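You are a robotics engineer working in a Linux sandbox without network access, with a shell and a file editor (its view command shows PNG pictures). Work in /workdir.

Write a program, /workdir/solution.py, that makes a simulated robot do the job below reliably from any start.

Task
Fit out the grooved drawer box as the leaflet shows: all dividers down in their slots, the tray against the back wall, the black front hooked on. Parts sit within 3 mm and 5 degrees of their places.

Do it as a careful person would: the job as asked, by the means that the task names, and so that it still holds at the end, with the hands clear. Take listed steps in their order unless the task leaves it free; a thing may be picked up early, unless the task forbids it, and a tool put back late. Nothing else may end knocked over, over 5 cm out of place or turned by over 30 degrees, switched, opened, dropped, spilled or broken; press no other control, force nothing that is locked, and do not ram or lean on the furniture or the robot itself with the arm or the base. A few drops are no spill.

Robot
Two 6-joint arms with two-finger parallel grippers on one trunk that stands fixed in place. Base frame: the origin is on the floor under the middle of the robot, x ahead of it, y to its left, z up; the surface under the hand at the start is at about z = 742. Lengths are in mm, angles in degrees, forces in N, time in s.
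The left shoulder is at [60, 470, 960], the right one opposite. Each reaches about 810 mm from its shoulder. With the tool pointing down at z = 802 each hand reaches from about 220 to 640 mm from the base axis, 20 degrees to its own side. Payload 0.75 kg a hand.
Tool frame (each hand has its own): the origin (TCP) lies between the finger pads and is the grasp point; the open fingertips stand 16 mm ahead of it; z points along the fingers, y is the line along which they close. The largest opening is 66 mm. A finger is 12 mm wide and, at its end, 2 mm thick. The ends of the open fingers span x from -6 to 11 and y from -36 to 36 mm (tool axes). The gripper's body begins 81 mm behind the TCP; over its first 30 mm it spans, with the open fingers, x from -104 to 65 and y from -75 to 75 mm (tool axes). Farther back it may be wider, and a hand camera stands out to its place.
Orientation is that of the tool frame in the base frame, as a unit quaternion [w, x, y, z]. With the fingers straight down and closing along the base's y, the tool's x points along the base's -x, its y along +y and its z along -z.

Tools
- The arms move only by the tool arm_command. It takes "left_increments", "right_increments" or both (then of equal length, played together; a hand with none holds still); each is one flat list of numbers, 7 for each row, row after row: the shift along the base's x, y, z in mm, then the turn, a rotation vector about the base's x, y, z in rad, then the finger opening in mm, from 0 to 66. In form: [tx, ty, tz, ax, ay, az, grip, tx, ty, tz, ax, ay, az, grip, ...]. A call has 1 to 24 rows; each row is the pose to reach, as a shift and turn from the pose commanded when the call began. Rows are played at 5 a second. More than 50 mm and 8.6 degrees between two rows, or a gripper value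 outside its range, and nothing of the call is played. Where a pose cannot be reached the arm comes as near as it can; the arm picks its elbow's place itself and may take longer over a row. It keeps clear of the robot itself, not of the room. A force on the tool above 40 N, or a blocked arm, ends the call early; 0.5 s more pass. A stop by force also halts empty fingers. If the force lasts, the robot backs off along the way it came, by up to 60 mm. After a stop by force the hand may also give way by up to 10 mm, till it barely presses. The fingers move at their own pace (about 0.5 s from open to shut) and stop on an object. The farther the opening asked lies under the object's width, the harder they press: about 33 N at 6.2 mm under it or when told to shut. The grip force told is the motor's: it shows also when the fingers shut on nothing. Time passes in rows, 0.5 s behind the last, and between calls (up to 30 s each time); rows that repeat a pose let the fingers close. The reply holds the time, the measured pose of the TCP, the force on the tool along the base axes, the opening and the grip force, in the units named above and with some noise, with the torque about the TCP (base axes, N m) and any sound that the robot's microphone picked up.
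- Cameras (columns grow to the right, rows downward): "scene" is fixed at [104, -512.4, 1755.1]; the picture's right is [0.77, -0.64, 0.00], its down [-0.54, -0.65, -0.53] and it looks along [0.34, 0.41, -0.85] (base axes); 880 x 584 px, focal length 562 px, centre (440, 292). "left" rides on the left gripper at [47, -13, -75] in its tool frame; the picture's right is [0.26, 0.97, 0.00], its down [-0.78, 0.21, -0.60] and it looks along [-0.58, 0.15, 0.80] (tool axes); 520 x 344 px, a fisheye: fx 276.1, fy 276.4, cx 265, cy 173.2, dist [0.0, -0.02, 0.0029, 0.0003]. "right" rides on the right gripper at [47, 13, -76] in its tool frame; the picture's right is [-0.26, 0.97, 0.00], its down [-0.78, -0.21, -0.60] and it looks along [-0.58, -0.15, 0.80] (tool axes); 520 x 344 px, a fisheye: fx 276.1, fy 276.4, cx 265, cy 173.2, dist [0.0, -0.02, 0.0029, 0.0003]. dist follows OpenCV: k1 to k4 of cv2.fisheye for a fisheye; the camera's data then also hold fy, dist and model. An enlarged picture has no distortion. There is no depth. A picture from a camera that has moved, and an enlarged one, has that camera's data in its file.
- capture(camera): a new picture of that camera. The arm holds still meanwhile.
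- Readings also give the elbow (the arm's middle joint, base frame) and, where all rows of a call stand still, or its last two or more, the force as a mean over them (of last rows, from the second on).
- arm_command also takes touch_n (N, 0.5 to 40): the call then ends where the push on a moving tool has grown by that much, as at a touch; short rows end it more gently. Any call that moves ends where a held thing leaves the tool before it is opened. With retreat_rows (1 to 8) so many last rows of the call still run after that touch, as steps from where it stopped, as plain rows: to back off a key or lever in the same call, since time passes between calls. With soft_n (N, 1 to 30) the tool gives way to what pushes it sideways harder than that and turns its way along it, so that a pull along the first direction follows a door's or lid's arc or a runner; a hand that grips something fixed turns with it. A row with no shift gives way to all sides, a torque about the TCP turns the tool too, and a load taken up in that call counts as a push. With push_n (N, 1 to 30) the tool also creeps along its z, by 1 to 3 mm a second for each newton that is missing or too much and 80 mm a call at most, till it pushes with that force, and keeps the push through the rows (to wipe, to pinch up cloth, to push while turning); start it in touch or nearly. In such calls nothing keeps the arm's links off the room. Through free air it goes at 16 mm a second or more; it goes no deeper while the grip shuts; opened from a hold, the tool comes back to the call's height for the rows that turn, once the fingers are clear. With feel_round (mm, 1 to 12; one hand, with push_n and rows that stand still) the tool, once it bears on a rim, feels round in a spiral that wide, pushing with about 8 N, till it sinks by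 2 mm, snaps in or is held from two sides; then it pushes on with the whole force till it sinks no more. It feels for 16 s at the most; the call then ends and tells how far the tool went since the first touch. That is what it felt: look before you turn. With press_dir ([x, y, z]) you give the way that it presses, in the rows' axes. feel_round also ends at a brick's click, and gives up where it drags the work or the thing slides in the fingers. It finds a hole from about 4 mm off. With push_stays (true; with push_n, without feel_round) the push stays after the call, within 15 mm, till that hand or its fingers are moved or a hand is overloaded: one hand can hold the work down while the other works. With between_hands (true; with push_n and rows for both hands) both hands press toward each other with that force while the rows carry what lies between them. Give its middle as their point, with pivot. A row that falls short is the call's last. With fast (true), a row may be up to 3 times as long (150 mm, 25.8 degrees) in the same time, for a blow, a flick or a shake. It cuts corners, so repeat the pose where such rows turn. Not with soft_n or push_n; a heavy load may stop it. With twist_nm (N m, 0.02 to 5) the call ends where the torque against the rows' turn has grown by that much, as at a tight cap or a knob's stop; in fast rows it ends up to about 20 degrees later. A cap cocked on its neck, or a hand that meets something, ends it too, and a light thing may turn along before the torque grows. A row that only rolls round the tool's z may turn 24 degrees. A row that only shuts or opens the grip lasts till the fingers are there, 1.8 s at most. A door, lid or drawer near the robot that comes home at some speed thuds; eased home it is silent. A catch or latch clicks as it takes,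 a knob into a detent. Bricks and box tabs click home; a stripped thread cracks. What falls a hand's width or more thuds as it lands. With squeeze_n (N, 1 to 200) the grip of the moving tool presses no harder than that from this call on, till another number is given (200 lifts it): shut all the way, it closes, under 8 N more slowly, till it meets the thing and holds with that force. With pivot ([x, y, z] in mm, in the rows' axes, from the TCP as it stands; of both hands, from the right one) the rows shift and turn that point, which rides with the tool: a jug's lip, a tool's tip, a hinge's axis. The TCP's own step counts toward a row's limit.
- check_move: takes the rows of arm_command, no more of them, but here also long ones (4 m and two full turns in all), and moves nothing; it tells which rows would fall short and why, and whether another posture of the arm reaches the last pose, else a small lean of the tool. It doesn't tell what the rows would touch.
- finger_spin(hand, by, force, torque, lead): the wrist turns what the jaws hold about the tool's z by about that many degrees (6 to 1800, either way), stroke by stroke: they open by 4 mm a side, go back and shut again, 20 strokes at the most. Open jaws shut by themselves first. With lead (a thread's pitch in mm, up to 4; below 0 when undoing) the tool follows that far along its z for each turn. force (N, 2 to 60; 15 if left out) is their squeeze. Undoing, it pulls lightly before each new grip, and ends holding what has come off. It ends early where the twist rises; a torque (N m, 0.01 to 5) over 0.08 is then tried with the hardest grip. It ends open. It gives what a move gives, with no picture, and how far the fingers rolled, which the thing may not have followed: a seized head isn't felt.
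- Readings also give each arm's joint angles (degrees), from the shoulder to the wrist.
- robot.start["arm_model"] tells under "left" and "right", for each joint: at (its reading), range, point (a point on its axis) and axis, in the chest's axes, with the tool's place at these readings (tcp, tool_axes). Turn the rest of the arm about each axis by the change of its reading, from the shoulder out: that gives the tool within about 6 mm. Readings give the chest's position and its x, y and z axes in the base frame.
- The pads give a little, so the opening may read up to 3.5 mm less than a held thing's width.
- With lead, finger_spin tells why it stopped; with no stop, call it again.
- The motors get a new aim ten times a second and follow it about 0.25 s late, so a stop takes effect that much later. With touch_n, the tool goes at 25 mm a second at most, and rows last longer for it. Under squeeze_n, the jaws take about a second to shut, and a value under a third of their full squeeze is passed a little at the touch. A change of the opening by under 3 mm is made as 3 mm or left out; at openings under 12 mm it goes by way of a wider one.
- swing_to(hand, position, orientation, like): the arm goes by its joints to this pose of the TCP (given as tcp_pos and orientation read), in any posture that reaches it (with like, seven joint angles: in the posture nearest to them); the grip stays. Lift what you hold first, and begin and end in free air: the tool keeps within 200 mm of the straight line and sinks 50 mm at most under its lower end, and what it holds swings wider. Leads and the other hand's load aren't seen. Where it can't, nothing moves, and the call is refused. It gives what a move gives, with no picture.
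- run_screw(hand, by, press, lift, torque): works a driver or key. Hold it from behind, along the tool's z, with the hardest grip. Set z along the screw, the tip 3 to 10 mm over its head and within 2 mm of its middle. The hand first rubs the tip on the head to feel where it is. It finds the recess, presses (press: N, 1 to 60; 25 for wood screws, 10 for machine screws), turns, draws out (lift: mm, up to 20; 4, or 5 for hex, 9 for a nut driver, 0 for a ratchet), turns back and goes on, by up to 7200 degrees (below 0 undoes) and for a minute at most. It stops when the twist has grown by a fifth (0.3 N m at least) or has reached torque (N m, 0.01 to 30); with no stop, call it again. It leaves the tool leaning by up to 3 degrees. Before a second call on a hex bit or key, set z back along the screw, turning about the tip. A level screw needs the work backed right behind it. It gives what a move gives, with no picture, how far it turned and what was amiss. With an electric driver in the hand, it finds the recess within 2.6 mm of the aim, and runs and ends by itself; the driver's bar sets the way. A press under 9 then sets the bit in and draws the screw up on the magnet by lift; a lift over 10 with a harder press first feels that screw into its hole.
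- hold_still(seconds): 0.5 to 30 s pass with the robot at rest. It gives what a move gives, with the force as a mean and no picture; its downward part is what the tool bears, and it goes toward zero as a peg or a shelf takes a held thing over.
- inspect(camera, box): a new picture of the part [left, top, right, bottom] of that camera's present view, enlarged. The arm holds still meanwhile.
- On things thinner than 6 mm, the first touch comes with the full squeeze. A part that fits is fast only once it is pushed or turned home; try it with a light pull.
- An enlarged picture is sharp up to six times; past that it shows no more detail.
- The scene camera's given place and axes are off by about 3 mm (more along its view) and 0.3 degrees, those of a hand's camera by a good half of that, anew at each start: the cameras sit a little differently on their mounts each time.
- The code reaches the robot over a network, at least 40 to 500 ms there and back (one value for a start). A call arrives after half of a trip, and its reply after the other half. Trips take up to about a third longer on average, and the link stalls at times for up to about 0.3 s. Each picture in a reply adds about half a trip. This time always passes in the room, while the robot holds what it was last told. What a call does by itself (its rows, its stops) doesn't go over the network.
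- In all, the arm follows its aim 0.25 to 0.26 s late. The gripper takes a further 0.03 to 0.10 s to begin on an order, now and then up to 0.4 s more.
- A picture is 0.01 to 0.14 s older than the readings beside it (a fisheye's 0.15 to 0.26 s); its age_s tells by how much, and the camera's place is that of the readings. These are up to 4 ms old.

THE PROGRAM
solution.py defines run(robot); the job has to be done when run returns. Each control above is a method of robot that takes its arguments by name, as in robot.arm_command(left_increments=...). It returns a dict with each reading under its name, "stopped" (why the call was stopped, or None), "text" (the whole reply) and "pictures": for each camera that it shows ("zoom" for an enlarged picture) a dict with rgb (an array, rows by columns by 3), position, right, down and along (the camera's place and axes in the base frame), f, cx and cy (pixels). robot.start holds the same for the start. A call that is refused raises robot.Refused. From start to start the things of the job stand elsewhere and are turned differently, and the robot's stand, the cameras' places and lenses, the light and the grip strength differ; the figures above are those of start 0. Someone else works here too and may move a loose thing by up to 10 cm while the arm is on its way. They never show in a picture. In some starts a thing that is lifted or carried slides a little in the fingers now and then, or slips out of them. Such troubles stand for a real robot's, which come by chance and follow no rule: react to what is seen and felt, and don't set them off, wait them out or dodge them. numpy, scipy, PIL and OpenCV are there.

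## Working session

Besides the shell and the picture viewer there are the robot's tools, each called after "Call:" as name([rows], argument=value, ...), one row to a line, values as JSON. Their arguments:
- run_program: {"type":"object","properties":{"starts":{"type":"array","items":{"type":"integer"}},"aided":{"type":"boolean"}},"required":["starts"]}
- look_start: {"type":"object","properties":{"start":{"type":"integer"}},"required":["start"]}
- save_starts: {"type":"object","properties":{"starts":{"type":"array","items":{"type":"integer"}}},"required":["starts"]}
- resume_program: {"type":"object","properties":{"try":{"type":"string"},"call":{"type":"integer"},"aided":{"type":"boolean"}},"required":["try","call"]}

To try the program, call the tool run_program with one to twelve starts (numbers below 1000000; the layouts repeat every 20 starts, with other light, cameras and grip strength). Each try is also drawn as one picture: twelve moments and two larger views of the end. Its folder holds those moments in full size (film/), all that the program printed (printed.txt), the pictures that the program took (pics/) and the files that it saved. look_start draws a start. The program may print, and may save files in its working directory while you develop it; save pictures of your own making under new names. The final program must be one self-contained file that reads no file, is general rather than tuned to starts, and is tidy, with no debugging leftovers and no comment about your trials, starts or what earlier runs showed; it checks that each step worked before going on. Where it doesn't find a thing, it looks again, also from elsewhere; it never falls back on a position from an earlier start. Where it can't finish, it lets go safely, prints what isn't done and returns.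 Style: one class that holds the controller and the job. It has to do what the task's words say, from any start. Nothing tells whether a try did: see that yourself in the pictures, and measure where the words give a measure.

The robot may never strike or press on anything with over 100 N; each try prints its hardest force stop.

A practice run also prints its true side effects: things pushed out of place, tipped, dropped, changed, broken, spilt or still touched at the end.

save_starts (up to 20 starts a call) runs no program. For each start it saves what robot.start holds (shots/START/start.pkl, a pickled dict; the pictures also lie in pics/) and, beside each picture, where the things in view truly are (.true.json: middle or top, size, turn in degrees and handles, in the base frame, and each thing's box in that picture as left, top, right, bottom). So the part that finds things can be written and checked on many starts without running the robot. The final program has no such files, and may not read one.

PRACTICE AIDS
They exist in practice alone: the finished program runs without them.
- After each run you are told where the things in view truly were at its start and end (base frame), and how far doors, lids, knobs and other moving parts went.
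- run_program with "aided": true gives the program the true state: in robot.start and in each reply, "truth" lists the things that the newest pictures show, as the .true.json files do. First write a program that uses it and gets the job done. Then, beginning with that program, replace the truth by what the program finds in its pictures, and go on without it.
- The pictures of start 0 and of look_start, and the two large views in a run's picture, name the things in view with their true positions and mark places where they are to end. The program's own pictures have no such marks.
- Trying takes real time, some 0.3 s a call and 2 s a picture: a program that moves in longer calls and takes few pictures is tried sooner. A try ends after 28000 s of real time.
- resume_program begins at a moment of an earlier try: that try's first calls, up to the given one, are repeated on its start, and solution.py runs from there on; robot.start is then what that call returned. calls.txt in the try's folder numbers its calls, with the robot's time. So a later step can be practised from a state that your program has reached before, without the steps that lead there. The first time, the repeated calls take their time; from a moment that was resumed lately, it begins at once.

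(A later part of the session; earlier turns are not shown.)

```bash
cd /workdir; grep "insert\|ends\|STOP\|run-up\|read\|watch\|drag\|pick" runs/016_start23/log.txt | cut -c1-140 | sed 's/divider//; s/  */ /g' | tail -n +3
```

```text
[49 t121] pick long 1
 pick -> left 0.6s
[61 t148] insert long 1 left
[63 t155] watch right long 1 False
 [73] ends long 1 [ -0.5 1.4 105.1] [ -0.5 1.3 104.8] roll -0.2 grip [-12.3 -0.2 22.6] p0.1 r0.1 y0.1 F[-0.8, 1.5, -0.8]
 [78] ends long 1 [ 0.6 1.3 83.9] [ 0.6 1. 84.6] roll 0.0 grip [-12.3 -0.3 22.9] p0.1 r0.1 y0.1 F[-0.4, 1.6, -2.1]
 [79] run-up [ 0.4 0.3 79.9] [ 0.4 0.1 80.4]
 [80] read [ 1.2 -0.2 68.4] [ 1.2 -0.9 68.9]
 [84] ends long 1 [ 1. -0.5 68.7] [ 1. -0.7 69.2] roll -0.1 grip [-12.2 -0.2 23. ] p0.1 r0.1 y0.2 F[-3.1, 4.0, -2.5]
 [85] read [ 0.7 -0.7 52.5] [ 0.6 -0.7 53.5]
 [89] ends long 1 [-0.2 -0.1 53.4] [-0.2 -0.3 52.6] roll -0.1 grip [-12.2 -0.2 22.8] p0.2 r0.1 y0.2 F[6.5, -5.8, -0.5]
 [90] read [-0.3 0.3 38.2] [-0.3 -0.2 36.7]
 [94] ends long 1 [-0.2 0.2 37.9] [-0.2 -0.2 37.5] roll -0.1 grip [-12.2 -0.2 22.7] p0.1 r0.1 y0.2 F[-1.3, -1.2, -0.9]
 [95] read [ 0.2 -0.3 22.6] [ 0.2 -0.4 22. ]
 [99] ends long 1 [ 0.2 -0.4 22.5] [ 0.2 -0.4 22.2] roll -0.2 grip [-12.1 -0.2 22.7] p0.1 r0.2 y0.2 F[1.9, -2.7, -1.2]
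 [100] read [ 0.8 -0.4 6.9] [ 0.8 -0.8 6.6]
 [104] ends long 1 [ 0.7 -0.4 7. ] [ 0.7 -0.6 6.4] roll -0.1 grip [-12. -0.2 22.9] p0.1 r0.4 y0.1 F[0.0, 0.8, -0.8]
 [105] read [-0.2 -0.4 0.1] [-0.2 -0.5 -0.5]
 [109] ends long 1 [-0.1 -0.2 0. ] [-0.1 -0.7 -0.1] roll -0.1 grip [-12. -0.2 22.9] p0.1 r0.3 y0.2 F[-2.0, 2.8, -1.7]
 [111] read [-0.1 -0.2 0. ] [-0.1 -0.7 -0.1]
 [115] ends long 1 [-0.1 -0.3 -0. ] [-0.1 -0.5 -0.2] roll -0.1 grip [-12.3 -0.5 91.5] p-0.0 r0.3 y0.4 F[2.2, -2.2, -2.2]
 insert -> True 8.1s
[115 t222] pick long 2
 pick -> left 1.2s
[127 t252] insert long 2 left
[129 t261] watch right long 2 False
 [136] ends long 2 [ -0.4 1.4 106.8] [ -0.4 -0.5 106.1] roll -0.5 grip [14.1 -0.2 23.7] p-9.7 r0.3 y-0.2 F[-2.8, 3.7, -1.6]
 [141] ends long 2 [ 1.8 -1.7 82.6] [ 1.7 -1. 84.6] roll -0.1 grip [14. -0.1 23.7] p-9.7 r0.3 y-0.2 F[2.3, -3.1, -0.4]
 [142] run-up [-0.4 1. 80.9] [-0.4 0.9 80.5]
 [143] run-up [ 0.4 0.4 79.4] [ 0.4 -0.2 79.5]
 [144] read [ 0.4 0.4 68.8] [ 0.4 0.1 69.5]
 [148] ends long 2 [ 0.1 0.7 68.9] [ 0.1 0.4 69.7] roll -0.1 grip [14.1 -0.2 23.7] p-9.7 r0.2 y-0.2 F[0.1, 0.4, 0.2]
 [149] read [ 0.5 0.8 55.1] [ 0.5 0.6 55.2]
 [153] ends long 2 [ 0.4 0.8 55.4] [ 0.4 0.7 55.8] roll 0.3 grip [14.1 -0.2 23.4] p-9.7 r0.2 y-0.2 F[-1.6, 3.2, -1.4]
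 [154] read [ 1.1 0.5 38.8] [ 1.1 0.1 40.4]
 [158] ends long 2 [ 0.9 0.5 39. ] [ 0.9 0.2 40.6] roll -0.0 grip [14.2 -0.1 23.4] p-9.8 r0.3 y-0.2 F[-1.8, 2.1, -0.7]
 [159] read [ 0.8 -0.4 24.5] [ 0.8 -0.3 24.8]
 [163] ends long 2 [ 0.8 0.2 24.5] [ 0.8 -0.1 25.1] roll -0.1 grip [14.2 -0.2 23.6] p-9.8 r0.2 y-0.2 F[-5.0, 7.1, -1.5]
 [164] read [0.9 0.1 8.3] [ 0.9 -0. 9.5]
 [168] ends long 2 [0.6 0.7 8.5] [0.6 0.5 9. ] roll -0.2 grip [14.3 -0.2 23.6] p-9.8 r0.5 y-0.3 F[5.7, -9.6, -0.4]
 [169] read [0.1 1.2 0.3] [0.1 1. 0.3]
 [173] ends long 2 [ 0. 1. -0.1] [ 0. 1. -0.1] roll 0.2 grip [14.3 -0.1 24. ] p-9.8 r0.5 y-0.2 F[-1.9, 3.3, 0.2]
 [175] read [ 0. 1. -0.1] [ 0. 1. -0.1]
 [179] ends long 2 [-0.1 1. 0. ] [-0.1 1. -0.3] roll 0.2 grip [15. -1.3 90.5] p-9.5 r-0.0 y-0.2 F[-3.8, 5.1, -2.8]
 insert -> True 8.3s
[179 t319] pick cross 1
 pick -> left 1.3s
[191 t349] insert cross 1 left
[193 t358] watch right cross 1 False
 [201] ends cross 1 [ 1.8 0.7 107.8] [ 1.8 0.6 106.2] roll 0.5 grip [-1.1 -0.2 23.5] p0.5 r-0.3 y-0.1 F[0.9, -0.6, -1.5]
 [205] ends cross 1 [ 0.5 0.7 86.5] [ 0.5 0.3 87.2] roll 0.2 grip [-1.2 -0.4 23.5] p0.4 r-0.3 y-0.1 F[1.2, -3.2, -0.8]
[205 t386] watch right cross 1 True
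 [214] ends cross 1 [ 0.5 0.7 87.4] [ 0.5 1. 88.6] roll -0.0 grip [-1. -0.4 23.5] p0.5 r-0.3 y-0.1 F[-0.1, -1.6, -1.2]
 [215] run-up [ 0. 0. 80.9] [ 0. 0.4 81.5]
 [216] read [-1. -0.7 69.4] [-1. -0.2 69.2]
 [219] ends cross 1 [-1. -0.6 69.3] [-1. -0.3 69.2] roll 0.1 grip [-1. -0.5 23.7] p0.4 r-0.3 y-0.1 F[1.4, -1.0, -1.4]
 [220] read [ 0.7 -0.2 53.4] [ 0.7 0.3 53.2]
 [223] ends cross 1 [ 0.6 -0.1 53.5] [ 0.6 0.3 53.5] roll -0.0 grip [-1.1 -0.4 23.5] p0.4 r-0.3 y-0.2 F[3.9, -5.0, -1.6]
 [224] read [ 0.5 -0.1 38. ] [ 0.5 0.4 37.9]
 [227] ends cross 1 [ 0.5 0.4 38.3] [ 0.5 0.2 37.5] roll 0.0 grip [-1.1 -0.5 23.7] p0.6 r-0.3 y-0.3 F[0.7, -0.4, -2.0]
 [228] read [-0.7 -0.4 22.1] [-0.7 -1. 21.5]
 [231] ends cross 1 [-0.4 -0.2 22.4] [-0.4 -1. 21.7] roll -0.1 grip [-1.1 -0.5 23.6] p0.8 r-0.2 y-0.4 F[-1.2, 2.5, -0.8]
 [232] read [-0.1 -0.4 6.8] [-0.1 -0.9 6.7]
 [234] ends cross 1 [ 0.2 -0.5 6.4] [ 0.2 -1.1 7.4] roll -0.1 grip [-1.1 -0.4 23.5] p0.5 r-0.2 y-0.4 F[2.7, -3.5, -0.7]
 [235] read [ 0.5 -0.3 0.1] [ 0.5 -0.2 0.7]
 [237] ends cross 1 [ 0.5 -0.9 0.9] [ 0.5 -0.5 -1.1] roll -0.1 grip [-1.1 -0.5 24. ] p1.2 r-0.1 y-0.4 F[0.4, -0.8, -0.1]
 [239] read [ 0.5 -0.9 0.9] [ 0.5 -0.5 -1.1]
 [242] ends cross 1 [ 0. -0.2 0.4] [ 0. -0.2 -0.4] roll -0.3 grip [-1.4 -0.2 93. ] p0.9 r0.2 y-0.5 F[2.9, -4.6, -0.9]
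 insert -> True 9.6s
[242 t448] pick cross 2
 pick -> left 1.1s
[253 t474] insert cross 2 left
[255 t485] watch right cross 2 False
 [264] ends cross 2 [ 0.3 0.6 105.7] [ 0.3 -0.1 104.6] roll 0.3 grip [-0.1 -0.4 23.6] p0.5 r-0.3 y-0.1 F[0.3, -1.3, -1.5]
 [268] ends cross 2 [ 0.3 -0.8 85.9] [ 0.3 0.1 85.7] roll 0.1 grip [-0.2 -0.5 23.6] p0.4 r-0.3 y-0.1 F[-1.2, 1.6, -2.7]
[268 t516] watch right cross 2 True
 [276] ends cross 2 [ 0.6 -0.8 86.7] [ 0.6 0.2 86.9] roll 0.0 grip [-0.2 -0.3 23.5] p0.5 r-0.3 y-0.1 F[-0.5, 0.5, -0.9]
 [277] run-up [ 0.8 0.1 80.5] [ 0.8 0.6 80. ]
 [278] run-up [ 0.2 -0.1 80.5] [ 0.2 0.4 80.7]
 [279] read [-0.8 -1.1 68.3] [-0.8 -0.7 67.8]
 [281] ends cross 2 [-1. -0.8 67.9] [-1. -0.4 67.9] roll -0.1 grip [-0.2 -0.3 23.7] p0.3 r-0.3 y-0.0 F[1.3, -1.4, -1.0]
 [282] read [-0.4 -0.4 52.6] [-0.4 0.3 52.4]
 [284] ends cross 2 [ 0.2 -0.6 52.2] [ 0.2 0.7 52.9] roll -0.2 grip [-0.2 -0.3 23.8] p0.1 r-0.1 y0.0 F[-2.0, 2.2, -1.7]
 [285] read [-0.2 -0. 36.7] [-0.2 0.5 36.1]
 [287] ends cross 2 [-0.2 -0.7 36.5] [-0.2 -0.3 36.2] roll 0.1 grip [-0.2 -0.3 24. ] p-0.0 r-0.1 y0.0 F[-1.3, 2.7, -2.7]
 [288] read [-0.1 -0.5 21.1] [-0.1 0.2 20.4]
 [290] ends cross 2 [-0.5 -0.5 21.2] [-0.5 0.1 20.5] roll -0.0 grip [-0.2 -0.3 23.9] p0.0 r-0.1 y0.0 F[2.1, -3.1, -0.4]
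 [291] read [ 0. -1. 4.] [ 0. -0.1 3.5]
 [293] ends cross 2 [-0.2 -1. 3.4] [-0.2 -0.1 3.5] roll -0.1 grip [-0.2 -0.4 24.1] p-0.1 r-0.1 y0.0 F[6.7, -8.7, -1.0]
 [294] read [ 0.5 -0.7 -0.7] [ 0.5 0.2 -0.3]
 [296] ends cross 2 [ 0.5 -0.6 -0.5] [ 0.5 0.6 -0.4] roll -0.1 grip [-0.1 -0.4 24. ] p-0.1 r-0.0 y0.1 F[0.7, 0.2, -0.1]
 [298] read [ 0.5 -0.6 -0.5] [ 0.5 0.6 -0.4]
 [301] ends cross 2 [ 0.3 0.2 -0.4] [0.3 0.9 0.8] roll -0.2 grip [-0.6 -1.5 90.2] p-0.6 r0.1 y-0.2 F[5.6, -6.2, -0.9]
 insert -> True 10.1s
[301 t576] pick short 1
 pick -> left 1.2s
[313 t603] insert short 1 left
[315 t614] watch right short 1 False
 [321] ends short 1 [ 0.6 0.2 107.3] [ 0.6 0.5 107.6] roll 0.1 grip [21.2 -0.2 23.1] p-0.2 r0.1 y-0.2 F[-2.1, 2.6, -0.9]
 [324] ends short 1 [-0.1 -0.1 85.2] [-0.1 -0. 85.3] roll 0.3 grip [21.1 -0. 23.2] p-0.1 r0.2 y-0.2 F[-2.6, 1.8, -2.5]
[324 t635] watch right short 1 True
 [331] ends short 1 [-0. -1.1 85.9] [-0.1 -0.7 85.8] roll 0.2 grip [21.1 0.2 23.4] p-0.1 r0.2 y-0.1 F[-0.3, 0.2, -0.2]
 [332] run-up [ 0.3 0.1 79.4] [ 0.3 0.2 79.6]
 [333] read [ 0.2 -0.6 69.2] [ 0.2 -0.4 69.4]
 [335] ends short 1 [-0.1 -1.2 69.4] [-0.1 -0.8 69.9] roll 0.2 grip [21.1 0.1 23.1] p-0.2 r0.1 y-0.1 F[4.9, -3.2, 0.2]
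 [336] read [ 0.2 0.2 54.2] [ 0.2 0.3 53.8]
 [338] ends short 1 [ 0.5 0.3 54.3] [ 0.5 0.3 53.8] roll 0.1 grip [21.2 0. 23.2] p-0.2 r0.2 y-0.2 F[-2.4, 2.8, -0.1]
 [339] read [ 0.8 0.2 38.2] [ 0.8 0.4 38.2]
 [341] ends short 1 [ 0.9 0.4 38.5] [ 0.9 0.5 38.2] roll 0.1 grip [21.2 0. 23.1] p-0.0 r0.2 y-0.2 F[2.8, -1.3, -0.3]
 [342] read [ 1.3 0.2 21.2] [ 1.3 0.4 22. ]
 [344] ends short 1 [ 1.3 0.3 21.2] [ 1.2 0.5 22.2] roll 0.4 grip [21.2 0. 23.2] p-0.1 r0.1 y-0.2 F[-3.3, 3.9, -1.3]
 [345] read [-0. 0.3 7. ] [-0. 0.4 6.8]
 [347] ends short 1 [ 0. -0.1 6.3] [ 0. -0.2 6.8] roll 0.3 grip [21.2 0.1 23.5] p-0.4 r0.1 y-0.2 F[-1.6, 2.3, -1.2]
 [348] read [ 0.3 -0.2 -0.3] [ 0.3 0. -0.2]
 [350] ends short 1 [ 0.2 -0.3 -0.1] [ 0.2 -0.2 -0. ] roll 0.2 grip [21.2 0.1 23.4] p-0.4 r0.1 y-0.2 F[-1.2, 0.6, -0.5]
 [352] read [ 0.2 -0.3 -0.1] [ 0.2 -0.2 -0. ]
 [354] ends short 1 [ 0.1 0.7 -0.2] [0.1 0.7 0.2] roll 0.2 grip [22.6 1.6 91.8] p-0.3 r0.3 y-0.3 F[-3.7, 3.9, -2.1]
 insert -> True 9.7s
[354 t689] pick short 2
 pick -> left 1.2s
[366 t720] insert short 2 left
[369 t736] watch right short 2 False
 [377] ends short 2 [ -0.3 0. 106.4] [-0.5 -0.3 99.5] roll 0.2 grip [-35.3 -0. 23.9] p22.6 r-0.1 y-0.0 F[1.8, -2.3, -0.4]
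 [381] ends short 2 [-1.2 1.2 81.9] [-1.2 1. 81.5] roll 0.1 grip [-35.4 -0. 23.9] p22.5 r-0.1 y-0.1 F[9.2, -6.5, -0.7]
 [382] run-up [-0.7 -1.1 79.4] [-0.7 -1.1 79.4]
 [383] run-up [-0.3 -0.2 80.5] [-0.3 -0.8 80.5]
 [384] read [-1.3 -0.8 68.3] [-1.3 -0.6 68.1]
 [387] ends short 2 [-1. -0.4 68.4] [-1. 0.1 68.7] roll -0.2 grip [-35. 0.1 23.8] p22.5 r-0.0 y0.1 F[8.2, -5.8, -0.2]
 [388] read [ 0.1 -0.2 51.6] [ 0.1 -0.4 51.6]
 [391] ends short 2 [ 0.4 0. 51.9] [ 0.4 -0.3 52. ] roll -0.1 grip [-35.1 0.1 23.8] p22.5 r-0.1 y-0.0 F[-6.6, 4.6, -1.8]
 [392] read [-0.9 -0.1 35.4] [-0.9 0.5 34.8]
 [395] ends short 2 [-0.7 0. 35.8] [-0.7 0.5 35.2] roll -0.0 grip [-35.1 0.1 23.8] p22.5 r-0.1 y-0.0 F[-5.4, 3.3, -1.0]
 [396] read [-0.5 -0.6 18.7] [-0.5 -0.2 18.5]
 [399] ends short 2 [-0.7 -0.2 19. ] [-0.7 0.4 18.1] roll 0.0 grip [-35.1 0.1 23.9] p22.6 r-0.1 y-0.0 F[2.2, -0.4, -0.1]
 [400] read [ 0.3 -0.1 0.1] [0.3 0. 0.5]
 [403] ends short 2 [0.5 0.1 0.2] [0.5 0. 0.5] roll 0.1 grip [-35.2 0.1 24.1] p22.7 r-0.1 y-0.1 F[-6.4, 5.7, 0.0]
 [405] read [0.5 0.1 0.2] [0.5 0. 0.5]
 [408] ends short 2 [0.6 0.2 0.6] [ 0.6 -0. -0.1] roll 0.1 grip [-36. -0.3 90.8] p22.9 r-0.5 y-0.2 F[-4.1, 2.3, -2.5]
 insert -> True 7.2s
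[408 t798] drag 10 to [398. -53.] 167
 drag -> None 2.2s
[437 t856] pick tray
 pick -> None 0.8s
[450 t884] pick tray
 pick -> None 0.5s
[455 t891] pick tray
 pick -> right 0.4s
[464 t908] insert tray right
[470 t939] watch left tray False
 [479] ends tray [-2.4 -4.5 55.3] [-2.4 -4.6 52.2] roll -0.5 grip [ 1.5 -51. 14.3] p0.4 r0.7 y-0.3 F[-0.3, 0.4, -1.2]
 [484] ends tray [-1.1 -4.9 42.4] [-1.1 -4. 41.7] roll 0.1 grip [ 1.7 -50.8 14.5] p0.3 r0.7 y-0.3 F[-0.5, -0.9, -2.4]
 [485] run-up [-0.3 -4.7 38.2] [-0.3 -5.2 38. ]
 [486] read [-0.3 -5. 26. ] [-0.3 -5.1 25.7]
 [490] ends tray [-0.1 -4.6 26. ] [-0.1 -5.2 25.5] roll 0.1 grip [ 1.6 -50.8 14.7] p0.3 r0.7 y-0.4 F[2.3, 4.2, -1.4]
 [491] read [ 0.5 -5. 9. ] [ 0.5 -5.5 9. ]
 [495] ends tray [ 0.1 -5.1 9.1] [ 0.1 -5.3 9.3] roll 0.0 grip [ 1.6 -50.9 14.5] p0.2 r0.6 y-0.3 F[1.6, 0.2, -2.3]
 [496] read [-1.1 -5. 0.1] [-1.1 -4.9 -0.4]
 [500] ends tray [-0.8 -4.8 -0.1] [-0.8 -4.9 0.1] roll 0.1 grip [ 1.6 -50.9 14.5] p0.1 r0.6 y-0.4 F[-3.8, -4.7, -1.1]
 [501] read [-0.2 0.4 -0.6] [-0.2 -0.1 0. ]
 [505] ends tray [-0.2 0.2 -0.2] [-0.2 -0.2 -0.3] roll 0.1 grip [ 1.5 -50.8 14.7] p0.2 r0.2 y-0.3 F[5.9, 6.9, 0.0]
 [507] read [-0.2 0.2 -0.2] [-0.2 -0.2 -0.3]
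 [511] ends tray [-0.5 0.1 -0.1] [-0.5 -0.1 -0.2] roll 0.2 grip [ 0.4 -49. 82.6] p-0.4 r0.4 y-0.3 F[3.5, 3.6, -0.7]
 insert -> True 9.2s
[511 t995] pick tray 1
 pick -> right 1.1s
[525 t1027] insert tray 1 right
[528 t1040] watch left tray 1 False
 [535] ends tray 1 [ 1.3 0.4 52.4] [ 1.3 0.9 52.3] roll 0.0 grip [-1.2 -0.5 13.4] p0.2 r0.1 y0.1 F[0.5, 1.7, -1.1]
 [539] ends tray 1 [ 0.9 0.2 34. ] [ 0.9 0.3 34.5] roll 0.2 grip [-1.2 -0.6 13.4] p0.1 r0.0 y0.1 F[-1.2, -1.3, -0.9]
 [540] run-up [ 0. -0. 29.4] [ 0. 0.2 29.3]
 [541] read [ 0.5 0.9 17.3] [ 0.5 1.3 17.6]
 [544] ends tray 1 [ 0.4 -0.2 17.7] [ 0.4 0.2 17.7] roll 0.2 grip [-1.3 -0.6 13.5] p0.1 r-0.0 y0.1 F[-1.8, -4.1, -2.4]
 [545] read [ 0.1 -0.7 0.3] [ 0.1 -0.8 0.2]
 [548] ends tray 1 [-0.1 -0.6 0.8] [-0.1 -0.7 0.4] roll -0.1 grip [-1.2 -0.6 13.2] p0.3 r-0.1 y0.1 F[4.9, 6.0, 1.4]
 [550] read [-0.1 -0.6 0.8] [-0.1 -0.7 0.4]
 [553] ends tray 1 [ 0.1 -0.4 0.2] [ 0.1 -0.7 0.2] roll -0.1 grip [-0.9 -1.5 82.7] p0.2 r-0.2 y0.1 F[4.2, 6.1, 0.5]
 insert -> True 5.3s
[553 t1078] pick tray 2
 pick -> right 1.0s
[566 t1109] insert tray 2 right
[569 t1124] watch left tray 2 False
 [578] ends tray 2 [ 0.5 1.9 53.4] [ 0.5 1.6 53. ] roll 0.1 grip [ 0.9 -0.7 13.5] p0.3 r0.2 y0.3 F[0.3, 0.0, -1.6]
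 [582] ends tray 2 [ 0.9 1.3 33. ] [ 0.9 1.2 33.5] roll 0.3 grip [ 0.9 -0.8 13.5] p0.3 r0.1 y0.3 F[-0.2, -1.7, -1.2]
 [583] run-up [ 1.2 1.5 27.1] [ 1.2 1.4 27.4]
 [584] run-up [ 0.6 -0.5 31. ] [ 0.6 -0.4 30.9]
 [585] run-up [ 0.4 -0.3 29.7] [ 0.4 -0.3 29.9]
 [586] read [ 0.2 -0.7 18.3] [ 0.2 -0.5 18.3]
 [589] ends tray 2 [ 0.2 -0.5 18.5] [ 0.2 -0.4 18.6] roll 0.0 grip [ 0.8 -0.8 13.2] p0.2 r-0.0 y0.4 F[3.6, 6.8, 0.7]
 [590] read [-0.2 -0.6 0.6] [-0.2 -0.3 0.6]
 [593] ends tray 2 [ 0.4 -0.6 0.6] [ 0.4 -0.3 0.7] roll 0.1 grip [ 0.6 -0.7 13.3] p0.2 r-0.1 y0.4 F[3.5, 4.7, 0.7]
 [595] read [ 0.4 -0.6 0.6] [ 0.4 -0.3 0.7]
 [598] ends tray 2 [ 0.1 -0.6 0.4] [ 0.1 -0.3 0.8] roll 0.1 grip [ 1.5 0.1 79.6] p0.2 r0.2 y0.3 F[4.5, 7.9, -1.7]
 insert -> True 5.1s
[598 t1177] pick front
 pick -> right 0.6s
[610 t1206] insert front right
[612 t1216] watch left front False
 [620] ends front [ -3.1 -11.1 35.5] [ -3.2 -12. 31.2] roll 1.1 grip [-0.9 -0.5 97.5] p30.2 r-0.1 y-0.2 F[-2.9, -2.3, -3.1]
 [625] ends front [-6.5 0.9 13.8] [-6.5 0. 9.2] roll 0.7 grip [-1. -0.3 97.8] p30.0 r-0.1 y-0.3 F[17.4, 8.0, -5.0]
 [626] read [-14. 1.7 21.2] [-14.2 1.3 10.3]
 [630] ends front [-12.4 0.7 19.8] [-12.5 0.1 13.2] roll 0.6 grip [-0.9 -0.5 98.3] p29.3 r0.6 y-0.0 F[-3.4, -2.6, -7.1]
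 [631] read [-18.6 1. 27.2] [-18.9 0.6 16.2]
 [635] ends front [-18.7 0.3 29.9] [-18.9 -0.9 18.4] roll 0.3 grip [-0.7 -0.6 96.5] p29.5 r1.3 y0.1 F[-6.1, -4.1, -5.1]
 [636] read [-23.6 -0.1 34. ] [-24.1 -0.8 18. ]
 [640] ends front [-23.1 0.3 34.6] [-23.7 -1. 17.7] roll 0.4 grip [-1. -0.6 96.3] p29.8 r1.4 y0.2 F[9.6, 4.1, -1.8]
 [641] read [-26.2 -0.1 40. ] [-26.9 -1.5 20. ]
 [645] ends front [-25. -0.1 38.9] [-25.5 -2. 23.7] roll 0.4 grip [-0.7 -0.5 94.8] p28.8 r1.5 y0.1 F[5.7, 2.6, -2.1]
 [650] ends front [-5.4 0.4 22.7] [-5.5 -0.8 17.5] roll 0.5 grip [-0.7 -0.5 95.1] p29.0 r1.4 y0.0 F[12.6, 6.4, -2.1]
 [651] read [-11.9 0.2 24.7] [-12.1 -0.1 15.2]
 [655] ends front [-11.7 0.4 24.8] [-11.9 -1. 14.7] roll 0.6 grip [-0.8 -0.6 95.8] p29.1 r1.6 y0.0 F[-9.6, -5.7, -6.7]
 [656] read [-18.1 0.6 27. ] [-18.6 -0.4 12.1]
 [660] ends front [-17.8 0.4 26.5] [-18.2 -1. 13.1] roll 0.9 grip [-0.9 -0.6 96.4] p28.9 r1.6 y0.1 F[-3.7, -1.9, -7.3]
 [661] read [-21.9 0.2 33. ] [-22.4 -0.5 16.4]
 [665] ends front [-20.7 0.4 32.1] [-21. -1.1 19. ] roll 1.1 grip [-0.7 -0.6 95.5] p28.2 r1.7 y0.2 F[14.2, 6.1, -3.2]
 [666] read [-26.1 0.3 36.3] [-26.7 -1. 19.2]
 [670] ends front [-25.7 0.1 34.4] [-26.3 -0.8 17.4] roll 1.4 grip [-0.9 -0.5 97.5] p28.2 r1.5 y0.1 F[-3.3, -2.7, -2.5]
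 [671] read [-30.1 0. 34.3] [-30.9 -1. 14.2]
 [675] ends front [-29.9 0.2 35.3] [-30.6 -1.2 16.4] roll 1.5 grip [-0.9 -0.6 96.4] p27.8 r1.6 y0.1 F[-1.0, -1.3, -6.5]
 [676] read [-36. -0.1 40.3] [-37. -1. 16.3]
 [680] ends front [-34.8 -0. 40.1] [-35.7 -1.1 18.3] roll 1.5 grip [-0.9 -0.6 95.8] p27.5 r1.7 y0.1 F[1.7, -0.6, -4.1]
 [681] run-up [-2.4 0.1 18.1] [-2.4 -0.9 17.1]
 [682] run-up [-4.2 0.6 15.9] [-4.2 -0.3 13. ]
 [683] run-up [-2.8 0.6 17.7] [-2.8 -0.8 16. ]
 [684] run-up [-2.1 0.7 18.9] [-2.1 -0.5 16.8]
 [685] run-up [-2.4 0.5 18.3] [-2.4 -0.1 17.2]
 [686] run-up [-4.8 0.2 16. ] [-4.8 -0.3 12.6]
 [687] run-up [-2.4 -0.9 19.6] [-2.4 -0.7 17.6]
 [688] run-up [-2.5 0.3 17.4] [-2.5 -0.3 16.1]
 [689] run-up [-0.2 -0.9 20.7] [-0.2 -0.9 20.3]
 [690] read [-0.8 0.3 8.4] [-0.8 -0.5 8.8]
 [694] ends front [-0.1 0.3 6.2] [-0.1 -1.3 7.3] roll 0.1 grip [-1.3 -0.7 97.5] p27.3 r1.8 y-0.1 F[1.8, 0.2, -6.3]
 [695] read [0.6 0.5 3.2] [ 0.6 -1.1 4.4]
 [699] ends front [0.6 0.6 1.9] [ 0.6 -0.7 3.3] roll 0.3 grip [-1.4 -0.5 98.7] p27.1 r1.4 y-0.2 F[-13.1, -7.4, -5.1]
 [700] read [ 0.7 0.3 -1.2] [ 0.7 -1. -0.9]
 [704] ends front [ 0.1 0.5 -1.5] [ 0.1 -0.6 -2.1] roll 0.1 grip [-1.4 -0.4 99.4] p27.3 r1.1 y-0.2 F[20.7, 9.9, -3.2]
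 [706] read [ 0.1 0.5 -1.5] [ 0.1 -0.6 -2.1]
 [710] ends front [ 0.1 0.3 -2.2] [ 0.1 -0.2 -2.6] roll 0.3 grip [ 0.9 4.1 176.3] p27.4 r0.9 y-0.7 F[-7.5, -3.7, -3.6]
 insert -> True 14.0s
```

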